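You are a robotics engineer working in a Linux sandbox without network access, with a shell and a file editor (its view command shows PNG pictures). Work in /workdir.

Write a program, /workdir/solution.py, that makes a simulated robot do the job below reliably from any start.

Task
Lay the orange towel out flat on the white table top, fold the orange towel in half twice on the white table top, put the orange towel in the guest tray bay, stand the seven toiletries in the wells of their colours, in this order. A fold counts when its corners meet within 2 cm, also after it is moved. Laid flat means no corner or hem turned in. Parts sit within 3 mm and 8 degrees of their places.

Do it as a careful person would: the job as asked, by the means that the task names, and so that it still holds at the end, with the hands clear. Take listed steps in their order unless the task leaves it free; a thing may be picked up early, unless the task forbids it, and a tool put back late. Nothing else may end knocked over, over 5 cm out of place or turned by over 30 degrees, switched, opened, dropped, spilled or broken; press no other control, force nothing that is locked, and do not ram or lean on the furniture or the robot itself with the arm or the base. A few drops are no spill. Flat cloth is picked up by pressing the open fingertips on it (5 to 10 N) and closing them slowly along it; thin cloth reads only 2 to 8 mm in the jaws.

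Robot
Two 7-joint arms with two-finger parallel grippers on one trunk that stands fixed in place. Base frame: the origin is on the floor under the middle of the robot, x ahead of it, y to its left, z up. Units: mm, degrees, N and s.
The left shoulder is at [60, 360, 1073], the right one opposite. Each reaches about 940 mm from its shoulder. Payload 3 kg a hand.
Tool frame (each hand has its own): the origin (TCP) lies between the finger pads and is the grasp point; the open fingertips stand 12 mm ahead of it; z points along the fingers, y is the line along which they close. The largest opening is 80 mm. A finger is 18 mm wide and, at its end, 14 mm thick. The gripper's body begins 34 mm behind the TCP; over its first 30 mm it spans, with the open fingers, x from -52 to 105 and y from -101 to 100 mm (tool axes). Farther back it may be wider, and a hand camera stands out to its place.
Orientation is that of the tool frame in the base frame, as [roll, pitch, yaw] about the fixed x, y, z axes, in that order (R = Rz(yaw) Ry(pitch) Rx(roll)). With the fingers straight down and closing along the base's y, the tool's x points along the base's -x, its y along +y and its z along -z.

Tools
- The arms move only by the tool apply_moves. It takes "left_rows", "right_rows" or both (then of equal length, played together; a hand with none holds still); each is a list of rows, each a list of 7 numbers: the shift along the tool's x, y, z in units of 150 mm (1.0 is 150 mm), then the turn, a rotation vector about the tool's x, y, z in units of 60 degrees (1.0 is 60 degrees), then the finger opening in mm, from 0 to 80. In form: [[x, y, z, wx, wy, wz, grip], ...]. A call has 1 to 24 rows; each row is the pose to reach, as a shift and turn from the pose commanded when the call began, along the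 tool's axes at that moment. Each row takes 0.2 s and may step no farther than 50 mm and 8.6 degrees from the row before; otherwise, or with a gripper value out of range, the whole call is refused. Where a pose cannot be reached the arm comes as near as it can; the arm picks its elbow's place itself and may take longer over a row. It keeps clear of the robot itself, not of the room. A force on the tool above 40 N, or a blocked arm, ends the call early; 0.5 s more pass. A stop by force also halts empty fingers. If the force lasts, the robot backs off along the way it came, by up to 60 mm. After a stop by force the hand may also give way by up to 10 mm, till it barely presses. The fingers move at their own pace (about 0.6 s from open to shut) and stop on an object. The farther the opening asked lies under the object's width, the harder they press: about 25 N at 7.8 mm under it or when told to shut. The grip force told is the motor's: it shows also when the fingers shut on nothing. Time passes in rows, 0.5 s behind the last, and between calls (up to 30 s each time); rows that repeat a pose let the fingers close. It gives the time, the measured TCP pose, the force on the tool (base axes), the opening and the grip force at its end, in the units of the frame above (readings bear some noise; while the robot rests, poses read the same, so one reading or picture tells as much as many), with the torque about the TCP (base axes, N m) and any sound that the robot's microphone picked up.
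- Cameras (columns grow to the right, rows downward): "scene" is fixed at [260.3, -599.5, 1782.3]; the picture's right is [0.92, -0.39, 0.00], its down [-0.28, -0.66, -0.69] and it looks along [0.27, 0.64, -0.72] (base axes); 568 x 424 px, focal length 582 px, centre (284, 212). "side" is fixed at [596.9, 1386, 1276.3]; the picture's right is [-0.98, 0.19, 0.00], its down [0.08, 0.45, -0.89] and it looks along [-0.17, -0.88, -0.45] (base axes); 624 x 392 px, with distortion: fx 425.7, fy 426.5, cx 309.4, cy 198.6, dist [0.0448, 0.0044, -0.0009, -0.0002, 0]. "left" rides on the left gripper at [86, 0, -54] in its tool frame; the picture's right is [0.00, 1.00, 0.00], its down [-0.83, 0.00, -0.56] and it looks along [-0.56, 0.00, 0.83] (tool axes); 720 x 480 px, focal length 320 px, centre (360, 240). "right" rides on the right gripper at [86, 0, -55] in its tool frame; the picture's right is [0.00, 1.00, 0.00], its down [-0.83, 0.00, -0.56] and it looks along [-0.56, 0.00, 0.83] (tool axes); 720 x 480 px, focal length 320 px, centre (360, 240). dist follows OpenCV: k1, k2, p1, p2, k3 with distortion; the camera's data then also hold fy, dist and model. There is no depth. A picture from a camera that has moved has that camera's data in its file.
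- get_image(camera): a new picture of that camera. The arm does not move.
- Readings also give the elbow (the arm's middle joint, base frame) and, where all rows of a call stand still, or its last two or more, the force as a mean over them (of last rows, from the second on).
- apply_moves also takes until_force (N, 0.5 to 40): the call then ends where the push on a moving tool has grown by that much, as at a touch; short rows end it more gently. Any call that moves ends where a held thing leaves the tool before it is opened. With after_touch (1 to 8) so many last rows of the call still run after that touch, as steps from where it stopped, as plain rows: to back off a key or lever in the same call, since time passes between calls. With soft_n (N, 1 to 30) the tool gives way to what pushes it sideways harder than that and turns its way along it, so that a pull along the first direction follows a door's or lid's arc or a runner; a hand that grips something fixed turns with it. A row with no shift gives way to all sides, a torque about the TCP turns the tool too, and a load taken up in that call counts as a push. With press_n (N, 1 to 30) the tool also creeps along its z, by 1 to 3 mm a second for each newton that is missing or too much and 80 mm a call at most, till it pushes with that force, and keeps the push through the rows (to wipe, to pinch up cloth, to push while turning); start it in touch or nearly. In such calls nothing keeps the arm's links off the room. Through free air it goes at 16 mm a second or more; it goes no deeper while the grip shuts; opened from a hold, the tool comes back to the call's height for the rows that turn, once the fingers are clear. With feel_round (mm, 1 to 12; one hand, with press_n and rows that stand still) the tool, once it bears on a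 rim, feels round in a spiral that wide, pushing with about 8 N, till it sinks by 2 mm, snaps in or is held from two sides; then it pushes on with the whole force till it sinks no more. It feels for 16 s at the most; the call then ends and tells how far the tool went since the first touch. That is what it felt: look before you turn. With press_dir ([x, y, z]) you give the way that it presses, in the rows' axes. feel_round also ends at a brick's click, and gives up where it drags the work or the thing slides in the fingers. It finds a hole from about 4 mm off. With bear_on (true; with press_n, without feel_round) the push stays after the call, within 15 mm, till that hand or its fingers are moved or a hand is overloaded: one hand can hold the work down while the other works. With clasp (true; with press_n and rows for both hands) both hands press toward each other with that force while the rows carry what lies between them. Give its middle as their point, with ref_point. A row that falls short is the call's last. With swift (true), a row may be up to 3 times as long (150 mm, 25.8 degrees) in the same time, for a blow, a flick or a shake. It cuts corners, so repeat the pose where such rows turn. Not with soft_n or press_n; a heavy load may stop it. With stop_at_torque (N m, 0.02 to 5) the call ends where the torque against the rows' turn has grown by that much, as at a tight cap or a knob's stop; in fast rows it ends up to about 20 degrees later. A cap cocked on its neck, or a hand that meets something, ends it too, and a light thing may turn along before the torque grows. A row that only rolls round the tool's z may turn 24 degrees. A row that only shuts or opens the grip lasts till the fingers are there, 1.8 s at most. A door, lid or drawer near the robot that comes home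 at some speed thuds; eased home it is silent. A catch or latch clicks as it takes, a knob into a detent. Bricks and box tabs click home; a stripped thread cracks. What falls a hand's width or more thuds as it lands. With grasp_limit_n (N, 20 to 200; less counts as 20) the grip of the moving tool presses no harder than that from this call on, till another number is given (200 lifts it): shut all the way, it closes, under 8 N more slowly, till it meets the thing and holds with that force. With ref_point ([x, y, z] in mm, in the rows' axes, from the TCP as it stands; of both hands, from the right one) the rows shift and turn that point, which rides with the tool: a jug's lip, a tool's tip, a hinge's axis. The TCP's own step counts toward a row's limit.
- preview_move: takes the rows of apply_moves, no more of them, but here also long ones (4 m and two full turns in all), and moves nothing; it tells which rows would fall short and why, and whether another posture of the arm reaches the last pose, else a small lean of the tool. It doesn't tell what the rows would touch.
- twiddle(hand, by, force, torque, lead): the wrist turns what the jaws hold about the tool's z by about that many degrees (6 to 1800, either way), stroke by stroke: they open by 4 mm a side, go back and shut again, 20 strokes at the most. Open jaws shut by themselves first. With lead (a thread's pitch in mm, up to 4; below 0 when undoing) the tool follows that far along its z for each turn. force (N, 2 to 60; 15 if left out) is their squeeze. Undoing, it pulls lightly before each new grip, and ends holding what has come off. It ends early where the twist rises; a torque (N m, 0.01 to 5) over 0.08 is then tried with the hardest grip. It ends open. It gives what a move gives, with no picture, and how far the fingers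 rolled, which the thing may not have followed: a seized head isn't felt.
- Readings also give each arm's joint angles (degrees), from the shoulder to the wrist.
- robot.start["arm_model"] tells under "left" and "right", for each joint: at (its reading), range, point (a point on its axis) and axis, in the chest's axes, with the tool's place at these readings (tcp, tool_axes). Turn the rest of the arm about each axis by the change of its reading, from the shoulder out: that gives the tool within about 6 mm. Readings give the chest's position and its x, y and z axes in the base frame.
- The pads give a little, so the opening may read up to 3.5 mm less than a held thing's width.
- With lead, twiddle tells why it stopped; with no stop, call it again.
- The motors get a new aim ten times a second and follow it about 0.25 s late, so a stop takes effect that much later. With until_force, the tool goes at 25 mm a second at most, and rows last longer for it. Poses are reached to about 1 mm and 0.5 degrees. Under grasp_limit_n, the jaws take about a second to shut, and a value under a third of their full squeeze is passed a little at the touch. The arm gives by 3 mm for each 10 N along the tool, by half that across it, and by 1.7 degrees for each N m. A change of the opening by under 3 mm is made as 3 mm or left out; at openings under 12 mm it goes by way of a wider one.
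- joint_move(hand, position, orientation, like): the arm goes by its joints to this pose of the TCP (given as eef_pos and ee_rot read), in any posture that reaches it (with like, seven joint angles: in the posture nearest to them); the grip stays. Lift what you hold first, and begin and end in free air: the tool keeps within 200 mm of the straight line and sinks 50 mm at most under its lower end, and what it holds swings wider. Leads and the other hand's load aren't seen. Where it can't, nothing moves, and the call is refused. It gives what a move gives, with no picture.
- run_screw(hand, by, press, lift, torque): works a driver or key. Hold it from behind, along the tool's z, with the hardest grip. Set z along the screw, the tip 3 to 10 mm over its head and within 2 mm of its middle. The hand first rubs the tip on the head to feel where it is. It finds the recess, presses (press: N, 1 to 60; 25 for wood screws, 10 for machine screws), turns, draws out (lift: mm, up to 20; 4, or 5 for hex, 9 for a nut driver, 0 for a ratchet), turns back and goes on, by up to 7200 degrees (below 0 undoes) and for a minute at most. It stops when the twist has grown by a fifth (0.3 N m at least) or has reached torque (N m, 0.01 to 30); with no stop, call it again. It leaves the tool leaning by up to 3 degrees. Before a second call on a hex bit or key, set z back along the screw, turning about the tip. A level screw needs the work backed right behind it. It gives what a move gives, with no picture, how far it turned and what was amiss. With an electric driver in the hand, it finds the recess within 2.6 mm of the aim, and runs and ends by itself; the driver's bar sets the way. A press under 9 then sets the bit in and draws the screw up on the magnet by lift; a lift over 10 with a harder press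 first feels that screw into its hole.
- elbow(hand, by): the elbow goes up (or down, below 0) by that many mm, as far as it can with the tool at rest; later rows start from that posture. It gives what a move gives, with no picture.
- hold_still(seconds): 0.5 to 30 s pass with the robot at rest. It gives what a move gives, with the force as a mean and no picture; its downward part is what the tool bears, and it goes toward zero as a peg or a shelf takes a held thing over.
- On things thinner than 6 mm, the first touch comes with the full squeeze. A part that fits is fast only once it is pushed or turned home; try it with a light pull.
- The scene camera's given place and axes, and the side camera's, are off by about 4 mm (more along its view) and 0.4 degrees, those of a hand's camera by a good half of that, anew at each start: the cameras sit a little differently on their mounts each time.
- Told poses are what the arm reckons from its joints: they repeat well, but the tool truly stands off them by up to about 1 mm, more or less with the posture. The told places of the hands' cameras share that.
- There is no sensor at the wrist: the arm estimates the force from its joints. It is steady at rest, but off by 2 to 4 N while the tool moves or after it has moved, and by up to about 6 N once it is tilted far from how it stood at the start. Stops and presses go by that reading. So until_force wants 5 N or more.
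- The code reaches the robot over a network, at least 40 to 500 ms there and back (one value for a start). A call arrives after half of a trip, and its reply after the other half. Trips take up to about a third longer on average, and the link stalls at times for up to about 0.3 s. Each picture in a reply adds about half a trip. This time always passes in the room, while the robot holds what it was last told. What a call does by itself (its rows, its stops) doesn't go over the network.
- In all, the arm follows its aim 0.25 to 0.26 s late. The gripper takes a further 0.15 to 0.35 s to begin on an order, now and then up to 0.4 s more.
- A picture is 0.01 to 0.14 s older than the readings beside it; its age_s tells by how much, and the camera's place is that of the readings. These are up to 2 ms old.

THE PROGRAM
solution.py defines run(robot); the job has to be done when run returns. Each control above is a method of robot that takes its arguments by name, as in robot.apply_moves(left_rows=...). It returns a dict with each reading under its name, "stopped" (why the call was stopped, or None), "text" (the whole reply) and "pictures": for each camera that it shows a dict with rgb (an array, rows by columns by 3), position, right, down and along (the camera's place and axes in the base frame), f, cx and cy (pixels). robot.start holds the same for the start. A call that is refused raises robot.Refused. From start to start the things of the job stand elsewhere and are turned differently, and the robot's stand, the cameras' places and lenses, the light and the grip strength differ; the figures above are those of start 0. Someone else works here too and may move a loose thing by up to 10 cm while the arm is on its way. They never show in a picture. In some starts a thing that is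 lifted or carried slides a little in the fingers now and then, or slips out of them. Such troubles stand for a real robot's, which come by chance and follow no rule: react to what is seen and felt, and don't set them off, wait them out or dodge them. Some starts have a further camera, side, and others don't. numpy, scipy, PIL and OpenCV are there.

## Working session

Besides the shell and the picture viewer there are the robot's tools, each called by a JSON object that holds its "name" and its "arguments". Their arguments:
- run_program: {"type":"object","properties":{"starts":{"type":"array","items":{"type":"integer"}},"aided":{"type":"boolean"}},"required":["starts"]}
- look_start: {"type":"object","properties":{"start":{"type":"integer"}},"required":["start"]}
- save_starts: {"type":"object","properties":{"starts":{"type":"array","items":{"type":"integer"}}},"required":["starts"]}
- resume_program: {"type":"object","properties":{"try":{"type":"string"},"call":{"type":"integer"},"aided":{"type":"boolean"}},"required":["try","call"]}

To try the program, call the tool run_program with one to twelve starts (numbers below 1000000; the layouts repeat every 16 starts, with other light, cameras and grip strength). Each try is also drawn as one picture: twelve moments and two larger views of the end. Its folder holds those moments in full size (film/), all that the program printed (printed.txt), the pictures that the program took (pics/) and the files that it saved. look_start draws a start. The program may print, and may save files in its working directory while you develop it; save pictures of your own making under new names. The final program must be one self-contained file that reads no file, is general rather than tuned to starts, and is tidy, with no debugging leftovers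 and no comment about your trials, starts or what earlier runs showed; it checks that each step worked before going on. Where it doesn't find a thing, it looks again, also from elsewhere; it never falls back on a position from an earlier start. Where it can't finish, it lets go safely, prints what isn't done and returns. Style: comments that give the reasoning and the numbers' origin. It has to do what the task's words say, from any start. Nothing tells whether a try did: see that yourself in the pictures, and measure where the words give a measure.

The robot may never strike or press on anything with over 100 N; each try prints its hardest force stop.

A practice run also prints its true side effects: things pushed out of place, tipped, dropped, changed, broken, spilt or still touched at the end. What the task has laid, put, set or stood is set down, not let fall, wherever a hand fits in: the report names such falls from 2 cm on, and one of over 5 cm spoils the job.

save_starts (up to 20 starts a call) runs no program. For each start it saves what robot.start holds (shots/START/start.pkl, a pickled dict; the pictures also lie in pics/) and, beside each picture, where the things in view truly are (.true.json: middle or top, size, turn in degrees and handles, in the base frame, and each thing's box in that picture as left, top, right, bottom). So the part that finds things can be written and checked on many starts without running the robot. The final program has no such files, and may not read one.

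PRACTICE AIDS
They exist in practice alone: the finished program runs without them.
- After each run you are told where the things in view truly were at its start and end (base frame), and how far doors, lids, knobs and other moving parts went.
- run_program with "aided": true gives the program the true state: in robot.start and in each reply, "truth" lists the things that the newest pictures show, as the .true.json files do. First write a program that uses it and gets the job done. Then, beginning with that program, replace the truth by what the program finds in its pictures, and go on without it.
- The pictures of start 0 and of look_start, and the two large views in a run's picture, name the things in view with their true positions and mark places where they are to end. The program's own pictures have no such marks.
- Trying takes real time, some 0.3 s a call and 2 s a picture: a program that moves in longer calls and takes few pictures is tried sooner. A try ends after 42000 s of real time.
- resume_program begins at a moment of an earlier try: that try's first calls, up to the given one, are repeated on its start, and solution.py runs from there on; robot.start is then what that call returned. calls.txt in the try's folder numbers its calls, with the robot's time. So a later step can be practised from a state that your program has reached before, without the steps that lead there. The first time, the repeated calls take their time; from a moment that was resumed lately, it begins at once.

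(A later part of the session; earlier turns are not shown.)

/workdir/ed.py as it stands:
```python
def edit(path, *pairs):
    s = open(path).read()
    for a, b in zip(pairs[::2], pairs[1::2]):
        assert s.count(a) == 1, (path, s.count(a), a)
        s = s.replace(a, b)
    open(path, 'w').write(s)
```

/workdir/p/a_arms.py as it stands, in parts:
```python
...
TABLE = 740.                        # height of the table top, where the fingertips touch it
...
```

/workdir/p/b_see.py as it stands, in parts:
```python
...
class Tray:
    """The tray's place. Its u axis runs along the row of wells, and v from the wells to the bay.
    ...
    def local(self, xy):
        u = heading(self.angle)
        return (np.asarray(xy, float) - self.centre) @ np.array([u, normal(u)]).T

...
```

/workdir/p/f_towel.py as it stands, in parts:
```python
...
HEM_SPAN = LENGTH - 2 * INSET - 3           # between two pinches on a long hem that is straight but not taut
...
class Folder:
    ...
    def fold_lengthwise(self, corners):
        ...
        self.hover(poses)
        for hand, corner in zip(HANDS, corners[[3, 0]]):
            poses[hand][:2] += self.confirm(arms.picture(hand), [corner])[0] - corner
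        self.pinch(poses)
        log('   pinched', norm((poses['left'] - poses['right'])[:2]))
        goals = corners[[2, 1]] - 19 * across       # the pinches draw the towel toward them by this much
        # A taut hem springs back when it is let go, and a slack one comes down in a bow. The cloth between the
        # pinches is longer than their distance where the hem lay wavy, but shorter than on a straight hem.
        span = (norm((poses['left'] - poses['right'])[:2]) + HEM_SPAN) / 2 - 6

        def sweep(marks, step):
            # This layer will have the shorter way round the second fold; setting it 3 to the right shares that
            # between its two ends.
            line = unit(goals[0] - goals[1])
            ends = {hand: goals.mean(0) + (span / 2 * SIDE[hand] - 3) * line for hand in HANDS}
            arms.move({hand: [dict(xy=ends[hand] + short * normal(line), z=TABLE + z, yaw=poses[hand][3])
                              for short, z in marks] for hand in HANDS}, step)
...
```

```bash
cd /workdir && cat p/e_bottles.py
```

```text
# ---------------------------------------------------------------- standing the bottles in their wells

PITCHES = (0, 12, -15, 22, -25, 30)     # of the hand, at which its camera sees a held bottle's foot
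STEEP_PITCHES = (35, -35, 40, -45, -55, -62, -70)     # good enough for moving a bottle to an easier spot
LOW_CAMERA = 18         # beyond this pitch the camera hangs lower than the TCP
LYING_PITCH = 20        # the most at which the camera still clears the table when the TCP is at a lying bottle
SKIM = 22               # a carried bottle's height over what is under it: room to slide a little, but no long fall


class Stocker:
    """Stands the toiletries in their wells."""

    def __init__(self, room):
        self.room, self.arms = room, room.arms
        self.hand = self.bottle = self.pitch = None     # bottle is None unless one is in the fingers
        self.hang = self.sweep = 0.     # how far the held bottle reaches from the TCP, downward and sideways
        self.width = 0.                 # between the fingers
        self.righters = HANDS           # the hands that may have the room to stand a lying bottle up
        self.efforts = {}               # results of effort(), which is slow

    # ---- choosing poses

    @staticmethod
    def hold_height(bottle):
        """The pads take the body at its shoulder, so that the hand, 34 higher, clears the seated neighbours."""
        return 44 if bottle.shoulder == bottle.height else max(bottle.shoulder - 6, 58)

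    def above(self, pose, by, grip=None):
        """The pose raised; near the wall, a hand that leans toward it also backs off along its fingers."""
        pose = lifted(pose, by, grip)
        if pose[0] > self.arms.free_x:
            pose[0] -= by * max(np.tan(np.radians(pose[4])), 0)
        return pose

    def best_pose(self, hand, bottle, point, pitch, spare, obstacles, yaws=None, hang=0):
        """(cost, pose) of the best yaw for holding a bottle at a point; `spare` is the opening beyond its width."""
        best, middle = (np.inf, None), middle_yaw(hand, point)
        for yaw in wrap(np.arange(0, 360, 10.) if yaws is None else np.array(yaws), middle):
            pose = pitched(point, yaw, pitch, 2 * bottle.radius + spare)
            cost = abs(wrap(yaw)) / 30          # the wrist is most at ease with the camera on the robot's side
            way = [self.above(pose, by) for by in (0, 30, 60, 95)]
            if cost >= best[0] or abs(yaw - middle) > 145 or not all(in_reach(hand, p) for p in way):
                continue
            room = min(self.room.clearance(p, obstacles) for p in way)
            cost += 2 * max(.7 * min(spare, 20) - room, 0)
            if hang:        # nothing should stand between the camera and the foot when it is over its well
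                foot = point - (hang - WELL_DEPTH - 10) * UP
                sight = point + axes(pose) @ CAMERA - foot
                share = np.clip((obstacles - foot) @ sight / (sight @ sight), 0, 1)
                cost += max(13 - np.linalg.norm(obstacles - foot - np.outer(share, sight), axis=1).min(), 0)
            if room > 2 and cost < best[0]:
                best = cost, pose
        return best

    def take_pose(self, hand, name, pitch):
        """(cost, pose) for grasping a loose bottle; the pose is None if there is no room for it."""
        room, bottle = self.room, BOTTLES[name]
        foot, axis = room.loose[name]
        if axis[2] > .5:
            # Steeply slanted pads also hold a bottle that is a little ahead of the TCP, which adds to the reach.
            point, inward = foot + self.hold_height(bottle) * UP, raised(unit((SHOULDER[hand] - foot)[:2]), 0)
            for short in (0, 4, 8) if pitch in STEEP_PITCHES else (0,):
                cost, pose = self.best_pose(hand, bottle, point + short * inward, pitch, 20, room.obstacles(name))
                if pose is not None:
                    break
            return cost + short, pose
        # A lying bottle is held just under its shoulder, and high enough for the fingertips to clear the floor.
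        # If it is only to be laid elsewhere, it may also be held near its foot, either way round, and askew:
        # the closing fingers then swing it into line.
        holds = [(0, 0, bottle.shoulder - 10)] if pitch == LYING_PITCH else itertools.product(
            (0, 25, -25, 50, -50), (0, 180), (bottle.shoulder - 10, 16))
        best, obstacles = (np.inf, None), room.obstacles(name)
        for skew, turn, along in holds:
            c, s = heading(abs(skew))
            spare = min(2 * bottle.radius * (1 / c - 1) + FINGER_WIDTH * s / c + 16, 80 - 2 * bottle.radius)
            point = foot + along * axis + max(16.5 - bottle.radius, 0) * UP
            cost, pose = self.best_pose(hand, bottle, point, pitch, spare, obstacles, [bearing(-axis) + skew + turn])
            best = min(best, (cost + abs(skew) / 2, pose), key=CHEAPEST)
        return best

    def put_pose(self, hand, name, pitch, obstacles):
        """(cost, pose) for holding a bottle in its well."""
        hang = self.hold_height(BOTTLES[name])
        point = self.room.tray.seat(name) + hang * UP
        return self.best_pose(hand, BOTTLES[name], point, pitch, 10, obstacles, hang=hang)

    def holds(self, name):
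        """The (hand, pitch) that suit a bottle's well; those with the camera hanging low only if no others do.

        A low camera makes the hand pass high over the other bottles, and a bottle that slips from there falls over.
        """
        obstacles = self.room.obstacles(name)
        holds = [(hand, pitch) for pitch in PITCHES for hand in HANDS
                 if self.put_pose(hand, name, pitch, obstacles)[0] < 25]
        return [(hand, pitch) for hand, pitch in holds if pitch < LOW_CAMERA] or holds

    def effort(self, name, seated):
        """How awkward it is to reach this bottle's well between the seated ones."""
        tray = self.room.tray
        near = frozenset(n for n in seated if abs(tray.order.index(n) - tray.order.index(name)) < 3)
        if (name, near) not in self.efforts:
            bodies = np.vstack([BOTTLES[n].body(tray.seat(n)) for n in near] + [np.zeros(3)])
            self.efforts[name, near] = min(100, *(
                abs(pitch) / 2 + abs(tray.well(name)[1] - SHOULDER[hand][1]) / 60
                + self.put_pose(hand, name, pitch, bodies)[0] for pitch in PITCHES for hand in HANDS))
        return self.efforts[name, near]

    def harm(self, name):
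        """How much this bottle, once seated, would be in the way at the empty wells."""
        seated = self.room.seated
        return sum(max(self.effort(other, seated | {name}) - self.effort(other, seated) - 6, 0)
                   for other in BOTTLES.keys() - seated - {name})

    def choose(self, setbacks):
        """(name, hand, pitch) of the standing bottle that is easiest to take straight to its well, or None.

        Each setback makes its choice dearer, and the third one rules it out.
        """
        room, best = self.room, (np.inf, None)
        harms = {name: self.harm(name) for name in BOTTLES.keys() - room.seated}
        names = [name for name, (_, axis) in room.loose.items() if axis[2] > .5 and harms[name] == min(harms.values())]
        for pitch, name, hand in itertools.product(PITCHES, names, HANDS):
            across = abs(room.loose[name][0][1] - SHOULDER[hand][1]) + abs(room.tray.well(name)[1] - SHOULDER[hand][1])
            cost = abs(pitch) / 2 + 8 * (pitch > LOW_CAMERA) + across / 100 + 7 * setbacks[name, hand, pitch]
            if setbacks[name, hand, pitch] > 2:
                continue
            if cost < best[0]:
                cost += self.take_pose(hand, name, pitch)[0]
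            if cost < best[0]:
                cost += self.put_pose(hand, name, pitch, room.obstacles(name))[0]
            if cost < best[0]:
                best = cost, (name, hand, pitch)
        return best[1]

    # ---- moving

    def travel(self, hand, pose):
        """Up, across and down to a pose, drawing back from the wall while the hand turns."""
        arms = self.arms
        arms.unwind(hand)
        arms.make_room(hand, pose)
        over = self.above(pose, max(TRAVEL - pose[2], 0))
        turned = over.copy()
        turned[0] = min(over[0], arms.free_x)
        if not in_reach(hand, turned):
            turned[4:6] = least_lean(hand, turned)
        self.carry(hand, *arms.withdrawn(hand), turned, over, pose, pose)
        arms.sync(hand)

    def carry(self, hand, *way, **options):
        """As Arms.go, and watches the opening: every cap but the jar's is 7 narrower than its body."""
        arms, bottle = self.arms, self.bottle
        stopped = arms.go(hand, *way, least_gap=bottle and self.width - 3, **options)
        if stopped != 'slipped':
            return stopped
        self.width, self.hang = arms.gap(hand), bottle.height + 8
        if self.width < bottle.cap:     # otherwise the fingers have caught it again by its cap
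            self.room.upset.add(bottle.name)
            self.let_go(80)
        raise Trouble('a bottle slipped in the fingers')

    def low_way(self, goal):
        """Poses that take the held bottle to the goal round the other things rather than high over them."""
        arms, room, start = self.arms, self.room, self.arms.pose[self.hand]
        # How low hand and bottle reach within each distance of the TCP, whatever their yaw.
        corners = hand_corners(lifted(start, 0, 2 * self.bottle.radius)) - start[:3]
        shape = np.linspace(corners[:, :, None], corners[:, None], 6).reshape(-1, 3)
        shape = np.vstack([shape, [self.sweep, 0, -self.hang]])
        distances = np.arange(0, 330., 5)
        lowest = np.array([shape[np.hypot(*shape[:, :2].T) + 14 > d, 2].min(initial=500) for d in distances])
        places = room.places(12, 0)
        xy, floor = places[..., :2].reshape(-1, 2), places[..., 2].ravel()
        things = np.vstack([room.obstacles(), raised(xy, np.maximum(floor, Tray.RIM))[floor > TABLE]])
        height = np.full(len(xy), TABLE + self.hang)
        for thing in things:
            height = np.maximum(height, thing[2] - np.interp(np.hypot(*(xy - thing[:2]).T), distances, lowest))
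        # Height costs; so do the limits of the arm's reach, and places where a fallen bottle would be hard to get.
        own, other = (np.linalg.norm(xy - SHOULDER[hand][:2], axis=1) for hand in (self.hand, OTHER[self.hand]))
        shift = 3.6 * abs(self.pitch)       # of the wrist
        cramped = np.maximum(np.maximum(np.abs(own - 540) - 230, 310 - other) + shift, 0)
        space = np.minimum.reduce([spatial.cKDTree(things[:, :2]).query(xy)[0], xy[:, 0] - room.near,
                                   xy[:, 1] - room.right, room.left - xy[:, 1], room.far - 100 - xy[:, 0]])
        cost = 1 + (height - TABLE - self.hang) / 20 + np.maximum(80 - space, 0) / 25 + cramped / 8
        pairs = spatial.cKDTree(xy).query_pairs(28, output_type='ndarray').T
        graph = sparse.coo_matrix((cost[pairs].sum(0) * np.linalg.norm(xy[pairs[0]] - xy[pairs[1]], axis=1), pairs),
                                  shape=(len(xy),) * 2)
        back = self.above(start, 60)
        first, last = (np.linalg.norm(xy - pose[:2], axis=1).argmin() for pose in (back, goal))
        toward = sparse.csgraph.dijkstra(graph, False, last, True)[1]
        path = [first]
        while path[-1] != last:
            path.append(toward[path[-1]])
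        path = [first] + path + [last]
        points = np.vstack([start[:2], xy[path[1:-1]], goal[:2]])
        points = raised(points, ndimage.maximum_filter1d(height[path], 3) + SKIM)
        # The hand turns along the way, but not beside the wall or where the arm is cramped.
        turning = np.cumsum((points[:, 0] < arms.free_x + 25) / (1 + cramped[path]) + 1e-6)
        yaws = start[3] + (goal[3] - start[3]) * (turning - turning[0]) / (turning[-1] - turning[0])
        way = np.array([pitched(point, yaw, self.pitch, 2 * self.bottle.radius) for point, yaw in zip(points, yaws)])
        # Now that its yaw is known, the hand can often pass lower.
        zs = []
        for pose in way:
            under = np.linalg.norm(things[:, :2] - pose[:2], axis=1) < self.sweep + 16
            tries = np.arange(things[under, 2].max(initial=TABLE) + self.hang + SKIM, pose[2], 5)
            zs.append(next((z for z in tries if room.clearance(lifted(pose, z - pose[2]), things) > 20), pose[2]))
        way[:, 2], way[:, 6] = np.minimum(ndimage.maximum_filter1d(zs, 3), way[:, 2]), 0
        return [*way, lifted(goal, way[-1, 2] - goal[2], 0)]

    def bring(self, goal):
        self.arms.make_room(self.hand, goal)
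        way = self.low_way(goal)
        self.carry(self.hand, *way, way[-1], step=28)
        self.arms.sync(self.hand)

    def take(self, name, hand, pitch):
        """Grasps a bottle after a last look at it; returns its foot and axis as seen then."""
        arms, room, bottle = self.arms, self.room, BOTTLES[name]
        take = self.take_pose(hand, name, pitch)[1]
        for _ in range(5):
            if take is None:
                raise Trouble(f'no clear way to grasp the {name} bottle')
            rise = room.floor(take[:2]) + 120 - take[2]     # the fingertips stay 20 over the tallest bottle
            self.travel(hand, self.above(take, rise, 80))
            room.confirm(arms.picture(hand), name)
            planned, take = take, self.take_pose(hand, name, pitch)[1]
            if take is None or norm(take[:3] - planned[:3]) > 12 or abs(take[3] - planned[3]) > 35:
                continue
            arms.go(hand, *[self.above(take, rise)] * 2)
            if not arms.go(hand, self.above(take, 25), take, step=10, until_force=6):
                break
            arms.go(hand, self.above(take, rise), step=20)
        else:
            raise Trouble(f'the {name} bottle keeps moving')
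        arms.go(hand, dict(grip=0))
        foot, axis = room.loose.pop(name)
        self.hand, self.bottle, self.pitch = hand, bottle, pitch
        self.hang, self.width = arms.measured(hand)[2] - foot[2] + bottle.radius * (1 - axis[2]), arms.gap(hand)
        self.sweep = bottle.radius if axis[2] > .5 else bottle.height - 10
        if abs(self.width - 2 * bottle.radius + 1) > 3.5:       # the pads give by about 1
            room.upset.add(name)
            self.let_go()
            raise Trouble(f'the fingers missed the {name} bottle')
        return foot, axis

    def let_go(self, opening=None):
        """Eases the push, opens by 5 a side, which fits between seated bottles, and draws the fingers off."""
        opening, self.bottle = opening or 2 * self.bottle.radius + 10, None
        self.arms.sync(self.hand)
        here = self.arms.pose[self.hand]
        self.arms.go(self.hand, lifted(here, 1), lifted(here, 1, opening))
        self.arms.go(self.hand, *[self.above(here, by, opening) for by in (1, 15, 50, 90)], step=25)

    def lower(self, pose, step=3):
        """Goes down to a pose or till the bottle touches; returns how much higher the hand stayed.

        The force reading drifts while the arm moves, so a stop counts only if a second push gets no farther.
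        """
        short = np.inf
        while short > 7:
            if not self.carry(self.hand, lifted(pose, 0, 0), step=step, until_force=5):
                return 0.
            before, short = short, self.arms.measured(self.hand)[2] - pose[2]
            if short > before - 4:
                break
        return short

    # ---- the wells

    def foot_offset(self, play=2.5):
        """How far the held bottle's foot must go to be over its well; also corrects the tray's place.

        A foot that has slid down looks like one that is nearer to the camera, so only `play` of that is believed.
        """
        arms, room, bottle = self.arms, self.room, self.bottle
        picture, expected = arms.picture(self.hand), arms.measured(self.hand)[:3] - self.hang * UP
        foot, match = bottle.held_foot(picture, expected)
        ignore = room.unhidden(picture)
        picture.cover(ignore, np.vstack([bottle.body(foot), bottle.body(expected + 30 * UP)]), 3)
        foot = expected + unit(foot - expected) * min(norm(foot - expected), play)
        tray = room.tray.refined(picture, 8, bottle.name, ignore)
        log('   foot', foot - expected, match, 'well', tray.well(bottle.name), tray.well(bottle.name) - room.tray.well(bottle.name), tray.match)
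        if tray.match < .25 or match < .25 or norm(tray.centre - room.tray.centre) > 10:
            raise Trouble('the tray has been moved, or the bottle hangs askew')
        if tray.match > .5:
            room.tray = tray
        return room.tray.well(bottle.name) - foot[:2]

    def insert(self):
        """Lowers the held bottle into its well, which has only 1 mm of play all round."""
        arms, room, hand, name = self.arms, self.room, self.hand, self.bottle.name
        put = self.put_pose(hand, name, self.pitch, room.obstacles())[1]
        if put is None:
            raise Trouble(f'no clear way to the {name} well')
        put[2], put[6] = Tray.FLOOR + self.hang, 0
        self.bring(put)
        if arms.pose[hand][2] > put[2] + WELL_DEPTH + 25:     # the well must be seen before going down between bottles
            self.foot_offset()
            put[:2] = room.tray.well(name)
        doubts, play = 0, 2.5
        # If looking twice hasn't found the well, spots round the aim are tried, a little more than the play apart.
        for hop in [np.zeros(2)] * 2 + list(ring(1.6, 4)):
            # The foot's edge is told from the well's best when it is about 14 over the rim.
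            short = self.lower(lifted(put, WELL_DEPTH + 14), 5) + WELL_DEPTH + 14
            if short < WELL_DEPTH + 17:
                self.carry(hand, lifted(put, WELL_DEPTH + 14))
                put[:2] += self.foot_offset(play) + hop
                self.carry(hand, *[lifted(put, WELL_DEPTH + 14)] * 2)
                short = self.lower(put)
            if 7 < short < 15:      # cocked in the well's mouth: rock it
                self.carry(hand, *[arms.pose[hand] + [*shift, 0, 0, 0, 0, 0] for shift in (*ring(1.5, 6), (0, 0))])
                short = self.lower(put)
            log('   short', short)
            # The bottle may have slid in the fingers; a depth that repeats is the well's floor.
            doubts += short < 15
            if short < 7 or doubts > 1:
                self.let_go()
                room.seated.add(name)
                return
            if short > 15:          # on the rim, which tells how low the foot truly hangs
                self.hang, play = min(self.hang + short - WELL_DEPTH, self.bottle.height + TIP), 10
                put[2] = Tray.FLOOR + self.hang
            self.carry(hand, lifted(arms.pose[hand], 8), lifted(put, WELL_DEPTH + 14))
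        raise Trouble(f'the {name} bottle did not go into its well')

    # ---- the table

    def free_pose(self, hand, name, pitch, hang, near, most=8):
        """A pose, costing `most` at most, that stands a bottle on a free spot of the table; or None.

        Once the towel is out of the way, the spot must also suit a hand that can reach the bottle's well.
        """
        room, bottle, obstacles = self.room, BOTTLES[name], self.room.obstacles(name)
        holds = self.holds(name) if room.site is None else []
        for spot in room.free_spots(near):
            cost, pose = self.best_pose(hand, bottle, spot + hang * UP, pitch, 20, obstacles)
            onward = (self.best_pose(other, bottle, pose[:3], lean, 20, obstacles)[0] < 8 for other, lean in holds)
            if cost < most and (not holds or any(onward)):
                return pose
        return None

    def set_down(self, here=False):
        """Stands the held bottle on a free spot of the table or, as a last resort, where the hand is."""
        name, start = self.bottle.name, self.arms.pose[self.hand]
        for most in () if here else (8, 30):
            pose = self.free_pose(self.hand, name, self.pitch, self.hang, start[:2], most)
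            if pose is not None:
                self.bring(pose)
                break
        else:
            pose = lifted(start, self.room.floor(start[:2]) + self.hang - start[2])
        # The table stops it. The aim lies lower, since the bottle may have slid in the fingers either way.
        self.lower(lifted(pose, min(self.hold_height(self.bottle) - self.hang, 0) - 26))
        self.let_go()
        self.room.loose[name] = raised(pose[:2], self.room.floor(pose[:2])), UP

    def shift(self, names):
        """Moves one of these standing bottles to a free spot; returns its name, or None if there is no room to."""
        for most, pitch, name, hand in itertools.product((8, 30), PITCHES + STEEP_PITCHES, names, HANDS):
            foot, hang = self.room.loose[name][0], self.hold_height(BOTTLES[name])
            if (self.take_pose(hand, name, pitch)[0] < 25
                    and self.free_pose(hand, name, pitch, hang, foot[:2], most) is not None):
                self.take(name, hand, pitch)
                self.set_down()
                return name
        return None

    def righting(self, spot, along, obstacles):
        """Poses that turn the held, lying bottle upright over a spot, its foot just clear of the table; or None.

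        It is a quarter turn about the closing line, with the hand coming from the side. The squat jar rights
        itself from less, and the hand needs that room.
        """
        angles = np.linspace(0, 86 if along > 45 else 70, 7)
        heights = np.maximum(heading(angles).T @ [self.bottle.radius, along] + 12, self.hang + 15)
        for yaw in (70, -70, 90, -90, 110, -110):
            way = [pitched(spot + height * UP, yaw, self.pitch - angle, 0) for angle, height in zip(angles, heights)]
            rest = [lifted(way[-1], by, 2 * self.bottle.radius + 16) for by in (along - heights[-1], 90)]
            if (abs(yaw - middle_yaw(self.hand, spot)) < 145
                    and all(in_reach(self.hand, p) and self.room.clearance(p, obstacles) > 4 for p in way + rest)
                    and self.arms.can_follow(self.hand, *self.low_way(way[0]), *way, *rest)):
                return way
        return None

    def handier(self, spot, along, cap_ahead, obstacles):
        """As righting, to lay the bottle down again so that it can be taken for righting, also if it rolls a little."""
        bottle = self.bottle
        for yaw in sorted(np.arange(-135, 136, 15) + middle_yaw(self.hand, spot), key=abs):
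            axis = raised(heading(yaw) * cap_ahead, 0)
            point, grasps = spot + self.hang * UP, bearing(-axis) + np.array([[0], [-20], [20]])
            onward = point + (bottle.shoulder - 10 - along) * axis
            cost, pose = self.best_pose(self.hand, bottle, point, self.pitch, 16, obstacles, [yaw])
            if cost < 20 and any(all(self.best_pose(hand, bottle, onward, LYING_PITCH, 16, obstacles, yaws)[0] < 6
                                     for yaws in grasps) for hand in self.righters):
                return [lifted(pose, 12, 0)]
        return None

    def stand_up(self, name):
        """Stands a lying bottle on its foot; if it lies awkwardly for that, lays it handier for the next time."""
        arms, room, bottle = self.arms, self.room, BOTTLES[name]
        middle = room.loose[name][0] + room.loose[name][1] * bottle.height / 2
        hands = sorted(HANDS, key=lambda hand: abs(middle[1] - SHOULDER[hand][1]))
        # Cap and foot are told apart best from straight above.
        room.confirm(arms.look(hands[0], middle[:2], 250), name, (1, -1))
        grasps = [(LYING_PITCH, hand) for hand in self.righters] + list(itertools.product((18, 0, -20, -40), HANDS))
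        cost, pitch, hand = min((self.take_pose(hand, name, pitch)[0] + 15 * (pitch != LYING_PITCH) + abs(pitch) / 10
                                 + 3 * hands.index(hand), pitch, hand) for pitch, hand in grasps)
        if cost == np.inf:
            raise Trouble(f'the lying {name} bottle cannot be grasped')
        log('   lying grasp', cost, pitch, hand, self.take_pose(hand, name, pitch)[1])
        foot, axis = self.take(name, hand, pitch)
        held, obstacles = arms.pose[hand], room.obstacles()
        along, cap_ahead = (held[:3] - foot) @ axis, np.sign(heading(held[3]) @ axis[:2])
        spots = [spot for spot in room.free_spots(held[:2])
                 if np.linalg.norm(obstacles - spot, axis=1).min() > self.sweep + 10]
        ways = (self.righting(spot, along, obstacles) for spot in spots if pitch == LYING_PITCH)
        way = next(filter(None, ways), None)
        upright = way is not None
        if not upright:
            self.righters = (OTHER[hand],) if pitch == LYING_PITCH else HANDS
            ways = (self.handier(spot, along, cap_ahead, obstacles) for spot in spots)
            way = next(filter(None, ways), [lifted(held, 12)])
        self.bring(way[0])
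        self.carry(hand, *way, step=20)
        self.lower(lifted(way[-1], -22))
        self.let_go(2 * bottle.radius + 16)
        spot, axis = raised(way[-1][:2], room.floor(way[-1][:2])), raised(heading(way[-1][3]) * cap_ahead, 0)
        room.loose[name] = (spot, UP) if upright else (spot + bottle.radius * UP - along * axis, axis)

    def recover(self):
        """After a step has failed: puts down what is held, and makes sure of the tray and of what is in it."""
        try:
            if self.bottle:
                self.set_down()
        except Trouble:
            self.arms.unwind(self.hand, always=True)
            raise
        try:
            self.room.check_wells()
        except Trouble:
            self.room.find_tray()
            self.room.check_wells()

    def run(self):
        """Takes one step after another till a picture shows all seven in their wells; that leaves room for setbacks."""
        room, shifted, setbacks, failed, searches = self.room, set(), collections.Counter(), False, 0
        for _ in range(45):
            choice = None
            try:
                if failed:
                    self.recover()
                    failed = False
                if len(room.seated) == len(BOTTLES):
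                    room.check_wells()
                    if len(room.seated) == len(BOTTLES):
                        return
                if BOTTLES.keys() - room.seated - room.loose.keys():
                    room.scan()
                # A fallen bottle comes first, since the hand has less room beside the tray with each one seated.
                lying = [name for name, (_, axis) in room.loose.items() if axis[2] < .5]
                lying.sort(key=setbacks.__getitem__)
                choice = None if lying and not setbacks[lying[0]] else self.choose(setbacks)
                log('choice', choice, lying)
                unshifted = sorted(room.loose.keys() - shifted - set(lying))
                if choice and choice[0] in unshifted and choice[1:] not in self.holds(choice[0]):
                    self.shift(choice[:1])      # to where it can be taken in a better way
                    shifted.add(choice[0])
                elif choice:
                    self.take(*choice)
                    self.insert()
                elif lying and setbacks[lying[0]] < 3:
                    choice = lying[0]
                    self.stand_up(choice)
                elif name := self.shift(unshifted):
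                    shifted.add(name)
                elif searches < 3:      # nothing is left to try with what is known, so all is looked for afresh
                    searches += 1
                    room.upset, room.mirages, room.loose = set(BOTTLES), [], {}
                    room.check_wells()
                    shifted.clear()
                    setbacks.clear()
                else:
                    break
            except Trouble as trouble:
                log('TROUBLE', trouble)
                failed = True
                setbacks[choice] += 1
        raise Trouble('these toiletries are not in their wells: ' + ', '.join(sorted(BOTTLES.keys() - room.seated)))
```

```bash
cd /workdir && sed -n 288,346p p/f_towel.py; cat ed.py final.sh build.sh ends.py ends2.py st.py
```

```text
        self.centre = (foot + head) / 2
        return Outline(arms.look('right', foot + 190 * along, 420, 8), room)

    def open_kite(self, kite):
        """The right hand takes the far end of a long hem or of the diagonal, and both lay the towel down again."""
        head, options = self.arms.pose['left'][:2], [(np.inf, None)]
        show(kite)
        for corner in kite.corners:
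            length, along = norm(head - corner.point), unit(head - corner.point)
            if length < 410:        # from the pinch, a long hem ends 455 away and the diagonal 530
                continue
            is_hem = (length < 485 and max(side @ along for side in corner.sides) > .95
                      and kite.edge(corner.point, head) > .8)
            if is_hem:
                cost, pose = self.pinch_pose('right', corner.point, along, corner.inward, HEM_TURNS)
                span, way = HEM_SPAN, np.sign(normal(along) @ corner.inward)
            else:
                cost, pose = self.corner_pinch('right', corner, (0, 20, 45))
                cost, span, way = cost + 6 + max(520 - length, 0) / 8, 490, -1
            cost += corner.bend + abs(corner.angle - 90) / 5
            log('   kite', corner.point, length, is_hem, cost)
            options.append((cost, pose, min(span, length + 5), way))
        _, pose, *how = min(options, key=CHEAPEST)
        if pose is None:
            raise Trouble('the kite shows no second corner')
        self.hover({'right': pose})
        self.pinch({'right': pose})
        self.lay(*how)

    def shake_out(self, outline):
        """Undoes folds: takes the top layer alone, lets the rest fall away from it, and lays it all on the site."""
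        arms, site = self.arms, self.room.site
        hand = 'left' if outline.centre[1] > min(site[1] + 60, 0) else 'right'
        depth = ndimage.distance_transform_edt(outline.mask)[outline.mask]
        spots = outline.points[depth > min(42, depth.max() - 5)][::97]
        # A folded towel has its own corners at its far side, toward the site's right edge.
        for spot in sorted(spots, key=lambda spot: .3 * abs(spot[1] - site[1]) - spot[0] + 100 * self.worn(spot)):
            pose = min((self.pinch_pose(hand, spot - INSET * hem - 12 * normal(hem), hem, normal(hem), (0, 180))
                        for hem in np.eye(2)), key=CHEAPEST)[1]
            if pose is not None:
                break
        else:
            raise Trouble('the towel cannot be reached')
        self.hover({hand: pose})
        self.pinch({hand: pose})
        start, self.centre = site + [70, 60], site + [140, 170]
        arms.go(hand, dict(z=TABLE + 250), dict(xy=(start[0], pose[1]), z=TABLE + 600, yaw=0), *[dict(xy=start)] * 4)
        self.check_hold(hand)
        arms.go(hand, dict(xy=site + [210, 280], z=TABLE + 50))
        self.let_go(hand)

    def lay_flat(self, folded):
        """Looks and improves till the towel is flat; returns its corners. Passes that gain nothing mean a fold."""
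        widest, vain = (1, 2) if folded else (0, 0)       # the most it has covered, and the passes since
        for attempt in range(14):
            try:
                outline = self.look()
                corners = self.rectangle(outline, WIDTH, LENGTH, 12, 13 + attempt / 2)
                if corners is not None and self.near_pinches(corners):
def edit(path, *pairs):
    s = open(path).read()
    for a, b in zip(pairs[::2], pairs[1::2]):
        assert s.count(a) == 1, (path, s.count(a), a)
        s = s.replace(a, b)
    open(path, 'w').write(s)
#!/bin/bash
# the final build: the parts without their logging lines
cd /workdir; cat p/a_arms.py p/b_see.py p/c_room.py p/d_outline.py p/e_bottles.py p/f_towel.py | python3 -c "
import sys,re
s=''.join(l for l in sys.stdin if not re.match(r'\s*(log|show)\(',l))
s=re.sub(r'\n+(\n# ------)',r'\n\n\1',s)
s=re.sub(r'except Trouble as trouble:\n((?:(?!.*\btrouble\b).*\n){2})',r'except Trouble:\n\1',s)
open('${1:-solution.py}','w').write(s)"
python3 lint.py ${1:-solution.py}; python3 -c "import ast;ast.parse(open('${1:-solution.py}').read())"; awk 'length>120{print FNR": "length": "$0}' ${1:-solution.py}; grep -n "SPY\|P\[" ${1:-solution.py}
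#!/bin/bash
cd /workdir; cat p/a_arms.py p/b_see.py p/c_room.py p/d_outline.py p/e_bottles.py p/f_*.py p/t_dev.py $1 > solution.py; python3 lint.py solution.py | grep undefined; python3 -c "import ast;ast.parse(open('solution.py').read())"
import sys,re,glob,json,types,pickle,numpy as np
from dev import load,pic_of
src=''.join(open(f'p/{n}.py').read() for n in ('a_arms','b_see','c_room','d_outline','e_bottles','f_towel'))
G={'log':lambda*a:0,'show':lambda*a:0}; exec(src,G); unit=G['unit']; normal=G['normal']; R=[]
for d in sorted(sum((glob.glob(f'runs/{r}_start*') for r in sys.argv[1:]),[])):
  txt=open(d+'/log.txt').read()
  for m in re.finditer(r'^RESULT flat \d+ [^\n]*? (\[\[[^\n]*?\]\])\n(?:(?!^RESULT).)*^RESULT fold1 (\d+) 0 .*? (\[\[.*?\]\])\n(.*?)^RESULT',txt,re.M|re.S):
    F=np.array(json.loads(m[1]),float); i=np.argsort(F[:,1]); r=sorted(i[:2],key=lambda j:-F[j,0]); l=sorted(i[2:],key=lambda j:-F[j,0]); L=[r[0],r[1],l[1],l[0]]
    A=np.array(json.loads(m[3]),float)[L]
    E=re.findall(r'^\[(\d+)\] get_i[^\n]*\n(?:     [^\n]*\n)*   outline[^\n]*\n   end (\[\[.*?\]\]) (\[\[.*?\]\])',m[4],re.M)
    if len(E)<2: continue
    along=unit((A[3]-A[0])[:2])
    for k,(n,f,df) in enumerate(E[:2]):
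        R.append(dict(name=d[5:].replace('_start','/')+'LR'[k],pic=pic_of(d,int(n)),top=pic_of(d,int(m[2])),end=np.array(json.loads(f)),inward=along*(2*k-1),low=A[[3,0][k]],up=A[[2,1][k]]))
pickle.dump(R,open('/tmp/ends.pkl','wb')); print(len(R))
import sys,pickle,cv2,numpy as np
from dev import load,proj
R=pickle.load(open('/tmp/ends.pkl','rb'))
def crop(r,key='pic',s=.4):
    p=load(r[key]); a=(r['end'][1]-r['end'][0]); a/=np.linalg.norm(a)
    U,V=np.meshgrid(np.arange(-60,20,s),np.arange(-15,65,s),indexing='ij')
    X=r['end'][1]+U[...,None]*a+V[...,None]*r['inward']; uv=proj(p,np.dstack([X,np.full(U.shape,747)])).astype(np.float32)-.5
    im=cv2.remap(p['rgb'],uv[...,0],uv[...,1],cv2.INTER_CUBIC)[...,::-1].copy()
    for q,c in((r['low'],(255,0,0)),(r['up'],(0,255,0))):
        d=q[:2]-r['end'][1]; cv2.circle(im,(int((d@r['inward']+15)/s),int((d@a+60)/s)),2,c,-1)
    cv2.putText(im,r['name']+' %.0f z%d'%(np.linalg.norm((r['up']-r['low'])[:2]),r['up'][2]-740),(2,12),0,.45,(255,255,255),1); return im
if __name__=='__main__':
    R.sort(key=lambda r:-np.linalg.norm((r['up']-r['low'])[:2]))
    ims=[crop(r) for r in R[:14]+R[14:100:6][:14]]
    cv2.imwrite('/tmp/v.png',np.vstack([np.hstack(ims[i:i+7]) for i in range(0,28,7)]))
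import sys,re,glob,json,numpy as np
# st.py run... : corner offsets per stage, layers ordered L1..L4
for run in sys.argv[1:]:
  for d in sorted(glob.glob(f'runs/{run}_start*')):
   whole=open(d+'/log.txt').read()
   cuts=[m.start() for m in re.finditer(r'^RESULT flat',whole,re.M)] or [0]
   for a,b in zip(cuts,cuts[1:]+[len(whole)]):
    R={}; txt=whole[a:b]
    for m in re.finditer(r'^RESULT (\w+) (\d+) (\d+) (.*?) (\[\[.*\]\])',txt,re.M): R.setdefault(m[1],(np.array(json.loads(m[5]),float),m[2],m[3]))
    o=d[5:].replace('_start','/')+' '
    if 'flat' in R: o+=f"flat@{R['flat'][1]} "
    if 'fold1' in R:
        K=R['fold1'][0]; i=np.argsort(K[:,1]); r=sorted(i[:2],key=lambda j:K[j,2]); l=sorted(i[2:],key=lambda j:K[j,2])
        if 'flat' in R:
            F=R['flat'][0]; r=sorted(r,key=lambda j:-F[j,0]); l=sorted(l,key=lambda j:-F[j,0])
        L=[r[0],r[1],l[1],l[0]]
        f=lambda v:'(%+d %+d)'%tuple(v)
        o+=f"f1@{R['fold1'][1]} R{f((K[L[1]]-K[L[0]])[:2])} L{f((K[L[2]]-K[L[3]])[:2])}"
        for tag in ('fold2','bay','drag','fail'):
            if tag in R:
                K=R[tag][0][L]; D=(K-K[0])[1:,:2]; sp=np.linalg.norm(K[:,None,:2]-K[None,:,:2],axis=-1).max()
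                D=np.c_[D[:,1],D[:,0]] if K[0,1]<R['fold1'][0][:,1].min()-100 else np.c_[D[:,0],-D[:,1]]
                o+=f" | {tag}@{R[tag][1]} {''.join(map(f,D)) } ={sp:.0f}"
    g=re.findall(r'gap (1?\d\.\d) ',txt[txt.find('RESULT fold2'):]) if 'bay' in R else []
    print(re.sub(r'@\d+','',o) if len(sys.argv)>2 else o, 'gap',*(g[:1]+g[-1:]))
   print('     ', *[t[:60] for t in re.findall(r'(?:Trouble:|TROUBLE) (.*)',whole)], sep=' / ') if re.search('Trouble:|TROUBLE',whole) else 0
```

```bash
cd /workdir && python3 - <<'E'
from ed import edit
edit('p/f_towel.py', "+ HEM_SPAN) / 2 - 6", "+ HEM_SPAN) / 2 - 5")
edit('p/e_bottles.py', """        cost = 1 + (height - TABLE - self.hang) / 20 + np.maximum(80 - space, 0) / 25 + cramped / 8
""", """        bay = np.all(np.abs(room.tray.local(xy) - Tray.BAY) < Tray.BAY_HALF + 25, axis=1)   # no finger fits beside the towel
        cost = 1 + (height - TABLE - self.hang) / 20 + np.maximum(80 - space, 0) / 25 + cramped / 8 + 12 * bay
""")
E
cat p/c_room.py; cat p/d_outline.py
```

```text
# ---------------------------------------------------------------- the room

class Room:
    """What is known of the table, the tray and the bottles, kept up to date from the pictures."""

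    def __init__(self, arms):
        self.arms = arms
        self.loose = {}         # name -> (foot, axis) of the bottles that are not in their wells
        self.cloth = np.zeros((0, 3))       # points on the towel while it is on the table
        self.site = None        # the near right corner of the place kept free for laying out the towel
        self.bay_top = Tray.FLOOR
        self.upset = set()      # names of the bottles that may have fallen over
        self.mirages = []       # places where a closer look showed no lying bottle after all
        self.seated = set()     # names of the bottles that are in their wells
        self.tray = None
        self.near = self.far = self.left = self.right = None    # the table's edges
        self.bare_wall = np.array([])       # values of y at which nothing hangs on the wall

    def survey(self):
        """Finds the tray, the table's edges and the bottles."""
        arms, pictures = self.arms, []
        for x, y, height in ((420, 280, 480), (480, 200, 520), (400, 480, 520)):
            arms.move({hand: [arms.viewpoint((x, y * SIDE[hand]), height, 12)] * 2 for hand in HANDS})
            pictures += [arms.picture(hand) for hand in HANDS]
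            self.tray = next(filter(None, map(Tray.find, pictures)), None)
            if self.tray is None:
                continue
            # The search for each edge starts on the table, just outside the tray.
            low, high = self.tray.outline().min(0), self.tray.outline().max(0)
            self.near = table_edge(pictures, 0, self.tray.centre[0], -1, (high[1] + 30, high[1] + 600))
            self.left = table_edge(pictures, 1, high[1] + 50, 1, (low[0], high[0] + 200))
            self.right = table_edge(pictures, 1, low[1] - 25, -1, (low[0], high[0] + 200))
            if None not in (self.near, self.left, self.right):
                break
        else:
            raise Trouble('the tray or the edges of the table were not found')
        pictures += self.scan()
        self.far = table_edge(pictures, 0, high[0] + 50, 1, (self.right + 30, self.left - 30))
        if self.far is None:
            raise Trouble('the far edge of the table was not found')
        arms.wall = self.far
        # The hand towel hangs down to about the bottles' caps; where it isn't seen to be absent, it counts as there.
        ys = np.arange(self.right - 100, self.left + 100, 10.)
        strip = grid(ys, TABLE + np.arange(100, 160., 10), self.far - WALL_FITTINGS + 10)[..., [2, 0, 1]]
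        seen = sum(p.sample(p.clear, strip).sum(1) for p in pictures)
        blue = sum(p.sample(p.clear * p.colour('pale blue'), strip).sum(1) for p in pictures)
        self.bare_wall = ys[ndimage.binary_erosion((seen > 1.5) & (blue < .25 * seen), iterations=3)]

    def find_tray(self):
        """Looks for the tray again, where it was and then round about."""
        for shift in ((0, 0), (0, -120), (0, 120), (100, 0)):
            x, y = self.tray.centre + shift
            tray = Tray.find(self.arms.look('right' if y < 60 else 'left', (max(x - 110, 380), y), 480, 12))
            if tray is not None:
                self.tray = tray
                return
        raise Trouble('the tray was not found')

    def scan(self):
        """Looks along the table for the bottles, from more places while one is in doubt. Returns the pictures."""
        pictures, best = [], {}
        x = min(self.near + 215, 560)
        views = [(x, self.right + along, 330, 35) for along in (170, 390, 610)]
        views += [(x - 70, self.right + along, 400, 8) for along in (230, 520)]
        views += [(x + 50, self.right + along, 300, 25) for along in (500, 280, 80)]
        views += [(x - 20, self.right + 850, 420, 20)]
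        for x, y, height, pitch in views:
            sure = {name for name, sighting in best.items() if SCORE(sighting) > .65}
            if len(pictures) >= 3 and sure | self.seated == BOTTLES.keys():
                break
            pictures.append(self.arms.look('right' if y < 60 else 'left', (x, y), height, pitch))
            for name, sighting in self.sightings(pictures[-1]).items():
                best[name] = max(sighting, best.get(name, sighting), key=SCORE)
        # A place known from close by is better than a sighting from afar, unless the bottle has moved.
        for name, (foot, axis, score) in best.items():
            if name not in self.loose or score > .65 and norm(foot - self.loose[name][0]) > 20:
                self.loose[name] = foot, axis
        return pictures

    def floor(self, xy):
        """The height of what a bottle would rest on: table, tray, or the towel in the bay."""
        uv = self.tray.local(xy)
        in_bay = np.all(np.abs(uv - Tray.BAY) < Tray.BAY_HALF, axis=-1)
        return np.where(in_bay, self.bay_top, np.where(np.all(np.abs(uv) < Tray.HALF, axis=-1), Tray.RIM, TABLE))

    def places(self, step, margin=10):
        """A grid of points on the table and the tray."""
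        far = self.far or self.near + 700
        xy = grid(np.arange(self.near + margin, far - margin, step),
                  np.arange(self.right + margin, self.left - margin, step), 0)[..., :2]
        return raised(xy, self.floor(xy))

    def crowds(self, xy, site, margin=0):
        """Whether a bottle here is in the way of the towel, laid out from this site, or of the hands working on it.

        The hands stand out by about 100 along their closing line and 120 with the camera.
        """
        x, y = (xy - site + [-margin, margin]).T
        beyond, beside = np.abs(self.tray.local(xy) - Tray.BAY - [0, 24]).T - margin    # from the hand in the bay
        return (x < WIDTH + 60) & (y > -140) | (x < WIDTH + 135) & (y > -60) | (beyond < 250) & (beside < 68)

    def free_spots(self, near):
        """Places on the table with room for the hand all round, the nearest first."""
        spots = self.places(30, 90).reshape(-1, 3)
        off_tray = np.any(np.abs(self.tray.local(spots[:, :2])) > Tray.HALF + 60, axis=1)
        spots = spots[off_tray & (spots[:, 0] < self.far - 120)]
        if self.site is not None:
            spots = spots[~self.crowds(spots[:, :2], self.site, 20)]
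        crowd = np.linalg.norm(spots[:, None, :2] - self.obstacles()[::5, :2], axis=-1).min(1)
        return spots[np.argsort(np.linalg.norm(spots[:, :2] - near, axis=1) + 8 * np.maximum(110 - crowd, 0)
                                + 3 * np.maximum(spots[:, 0] - self.far + 170, 0))]

    def unhidden(self, picture):
        """A mask that leaves out the seated bottles."""
        mask = np.ones_like(picture.clear)
        for name in self.seated:
            picture.cover(mask, BOTTLES[name].body(self.tray.seat(name)), 2)
        return mask

    def sightings(self, picture):
        """Name -> (foot, axis, score) of the loose bottles that the picture shows, standing or lying."""
        places, found, ignore = self.places(3).reshape(-1, 3), {}, self.unhidden(picture)
        for index in range(7):
            picture.cover(ignore, self.tray.patch(index).reshape(-1, 3), 0)
        for name in sorted(BOTTLES.keys() - self.seated, key='white'.__eq__):
            bottle, mask = BOTTLES[name], ignore.copy()
            best = bottle.find(picture, places, UP, mask)
            if name == 'white' and best[2] < .75:       # the labels of the others are white too, but fit less well
                for other, (foot, axis, _) in found.items():
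                    picture.cover(mask, BOTTLES[other].body(foot, axis), 0)
                best = bottle.find(picture, places, UP, mask)
            if best[2] < .8 and name in self.upset:
                real = np.all([np.linalg.norm(places - place, axis=1) > 60 for place in self.mirages + [0]], axis=0)
                best = max(best, bottle.find_lying(picture, places[real], mask), key=SCORE)
            if best[2] > (.54 if best[1][2] > .5 else .48):
                found[name] = best
        return found

    def confirm(self, picture, name, ways=(1,)):
        """Corrects the places of the bottles from a close picture, which must show the named one as it was."""
        foot, axis = self.loose.pop(name)
        seen = {other: sighting[:2] for other, sighting in self.sightings(picture).items() if sighting[2] > .62}
        self.loose.update({other: place for other, place in seen.items() if place[1][2] > .5 or other == name})
        stands = name in seen and seen[name][1][2] > .5
        if axis[2] < .5 and not stands:
            *place, score = BOTTLES[name].fit_lying(picture, foot, axis, ways)
            log('   lying', *place, score)
            if score > .55 or score > .45 and name not in seen:
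                self.loose[name] = tuple(place)
                return
            self.mirages.append(foot + axis * BOTTLES[name].height / 2)
        if axis[2] < .5 or not stands:
            self.upset.add(name)
            raise Trouble(f'the {name} bottle is not where it was')

    def check_wells(self):
        """Finds out which bottles stand in their wells, from beside the row, where a wrong height would show."""
        spot = self.tray.point([0, Tray.WELL + 85])
        picture = self.arms.look('right', spot, 320, 0, easy_yaw('right', spot, self.tray.angle + 90))
        tray = self.tray.refined(picture, 6, ignore=self.unhidden(picture))
        if tray.match < .35:
            raise Trouble('the tray is not where it was')
        self.tray, self.seated = tray, set()
        for name, bottle in BOTTLES.items():
            seat = tray.seat(name)
            feet = grid(*(seat[:2, None] + np.arange(-12, 13, 2.)), seat[2]).reshape(-1, 3)
            foot, _, score = bottle.find(picture, feet, span=(WELL_DEPTH + 10, 99))
            log('   well', name, foot - seat, score)
            if score > .4 and norm(foot - seat) < 4:    # from here, a bottle on the rim would seem 6 off
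                self.seated.add(name)
                self.loose.pop(name, None)

    def obstacles(self, without=None, cloth=True):
        """Points on all the bottles but one, on the tray's rim and on the towel."""
        bodies = [BOTTLES[name].body(*place) for name, place in self.loose.items() if name != without]
        bodies += [BOTTLES[name].body(self.tray.seat(name)) for name in self.seated]
        corners = self.tray.point((Tray.HALF - 4) * [[1, 1], [1, -1], [-1, -1], [-1, 1]])
        rim = raised(np.linspace(corners, np.roll(corners, 1, axis=0), 25).reshape(-1, 2), Tray.RIM)
        return np.vstack(bodies + [rim] + [self.cloth] * cloth)

    def clearance(self, pose, obstacles):
        """The least distance of the hand from the obstacles, the wall, the tray and, but for the fingers, the table."""
        turn, boxes = axes(pose), np.array(HAND_BOXES + finger_boxes(pose[6]), float)
        local = ((obstacles - pose[:3]) @ turn)[:, None]
        outside = np.maximum(boxes[..., 0] - local, local - boxes[..., 1])
        gap = np.min(np.linalg.norm(np.maximum(outside, 0), axis=-1) + np.minimum(outside.max(-1), 0))
        corners = hand_corners(pose)
        x, y, z = corners.reshape(-1, 3).T
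        # The hand towel hangs free, so it may be brushed where a bottle stands right under it.
        hung = (z > TABLE + 85) & (np.abs(y[:, None] - np.append(self.bare_wall, np.inf)).min(1) > 6)
        soft = np.where(hung, (self.far - x - WALL_FITTINGS + 28) / 2, np.inf)
        body = corners[:len(HAND_BOXES)].reshape(-1, 3)
        over_tray = np.all(np.abs(self.tray.local(body[:, :2])) < Tray.HALF + 25, axis=1)
        height = body[:, 2] - np.where(over_tray, max(Tray.RIM, self.bay_top), TABLE)
        return min(gap, self.arms.wall_room(corners), soft.min(), height.min())

# ---------------------------------------------------------------- the towel as seen from above

# `sides` point along the outline and `inward` between them; `bend` is how far the outline strays from the sides.
Corner = collections.namedtuple('Corner', 'point angle sides inward bend')


class Outline:
    """The towel in one picture, drawn on a level plane with a 1 mm grid."""

    def __init__(self, picture, room, z=TABLE + LAYER):
        self.origin = np.array([room.near - 40, room.right])
        points = grid(np.arange(self.origin[0], room.far), np.arange(room.right, room.left + 10), z)
        self.rgb, seen = picture.sample(picture.rgb, points), picture.sample(picture.clear, points) > .99
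        orange = ndimage.binary_opening((picture.sample(picture.colour('towel'), points) > .5) & seen, iterations=2)
        self.mask = ndimage.binary_fill_holes(largest(orange))
        self.area = self.mask.sum() / (WIDTH * LENGTH)      # as a share of the flat towel's
        if self.area < .02:
            raise Trouble('the towel is not in view')
        self.points = points[self.mask][:, :2]
        self.centre = self.points.mean(0)
        self.unseen = ndimage.binary_dilation(~seen, iterations=4)
        self.whole = not np.any(self.mask & self.unseen)
        # The contour runs anticlockwise in steps of 1 mm.
        line = max(cv2.findContours(self.mask.astype(np.uint8), cv2.RETR_EXTERNAL, cv2.CHAIN_APPROX_NONE)[0], key=len)
        line = ndimage.gaussian_filter1d(line[:, 0, ::-1].astype(float), 1.2, axis=0, mode='wrap')
        line = line if cv2.contourArea(line.astype(np.float32), True) > 0 else line[::-1]
        run = np.cumsum(np.linalg.norm(line - np.roll(line, 1, axis=0), axis=1))
        line = np.stack([np.interp(np.arange(run[-1]), run, v, period=run[-1]) for v in line.T], 1)
        self.contour = self.origin + line
        self.corners = [corner for corner in self.find_corners()
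                        if corner.point[0] > room.near and corner.point[1] < room.left]

    def at(self, image, xy):
        return ndimage.map_coordinates(image, np.moveaxis(xy - self.origin, -1, 0), order=1, mode='nearest')

    def angles(self, arm):
        """The inner angle at each point of the contour, judged over `arm` to either side."""
        back, ahead = (np.roll(self.contour, by, axis=0) - self.contour for by in (arm, -arm))
        return (bearing(back.T) - bearing(ahead.T)) % 360

    def find_corners(self, arm=32):
        """Where the outline bends most sharply."""
        angles, corners = self.angles(arm), []
        for i in np.nonzero((angles == ndimage.minimum_filter1d(angles, 41, mode='wrap')) & (angles < 130))[0]:
            if self.at(self.unseen, self.contour[i:i + 1])[0]:
                continue
            # Blur rounds the tip, so the corner is taken where its two sides would meet.
            sides = [self.contour.take(i + way * np.arange(6, arm + 6), axis=0, mode='wrap') for way in (-1, 1)]
            a, b = (unit(side[-8:].mean(0) - side[:8].mean(0)) for side in sides)
            bend = max(np.ptp(side @ normal(u)) for side, u in zip(sides, (a, b)))
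            levels = [side.mean(0) @ normal(u) for side, u in zip(sides, (a, b))]
            point = np.linalg.lstsq([normal(a), normal(b)], levels, rcond=None)[0]
            if norm(point - self.contour[i]) > 6:
                point, bend = self.contour[i], bend + 3
            corners.append(Corner(point, (bearing(a) - bearing(b)) % 360, (a, b), unit(a + b), bend))
        return corners

    def edge(self, start, end):
        """The share of the way between two points along which a hem or its shadow shows."""
        along = unit(end - start)
        offsets = grid(np.arange(20, norm(end - start) - 20), np.arange(-30, 31.), 0)
        band = start + offsets[..., :2] @ np.array([along, normal(along)])
        light = self.at(self.rgb[..., 0] + self.rgb[..., 2], band)
        steps = np.abs(ndimage.gaussian_filter(np.log(light + .02), (5, 1.2), order=(0, 1)))[::4]
        best = np.zeros(steps.shape[1])
        # The best path that strays by 1 mm in 4 at most; a hem changes the light by 3 % a millimetre or more.
        for row in np.minimum(steps / .03, 1):
            best = ndimage.maximum_filter1d(best, 3) + row
        return best.max() / len(steps)
```

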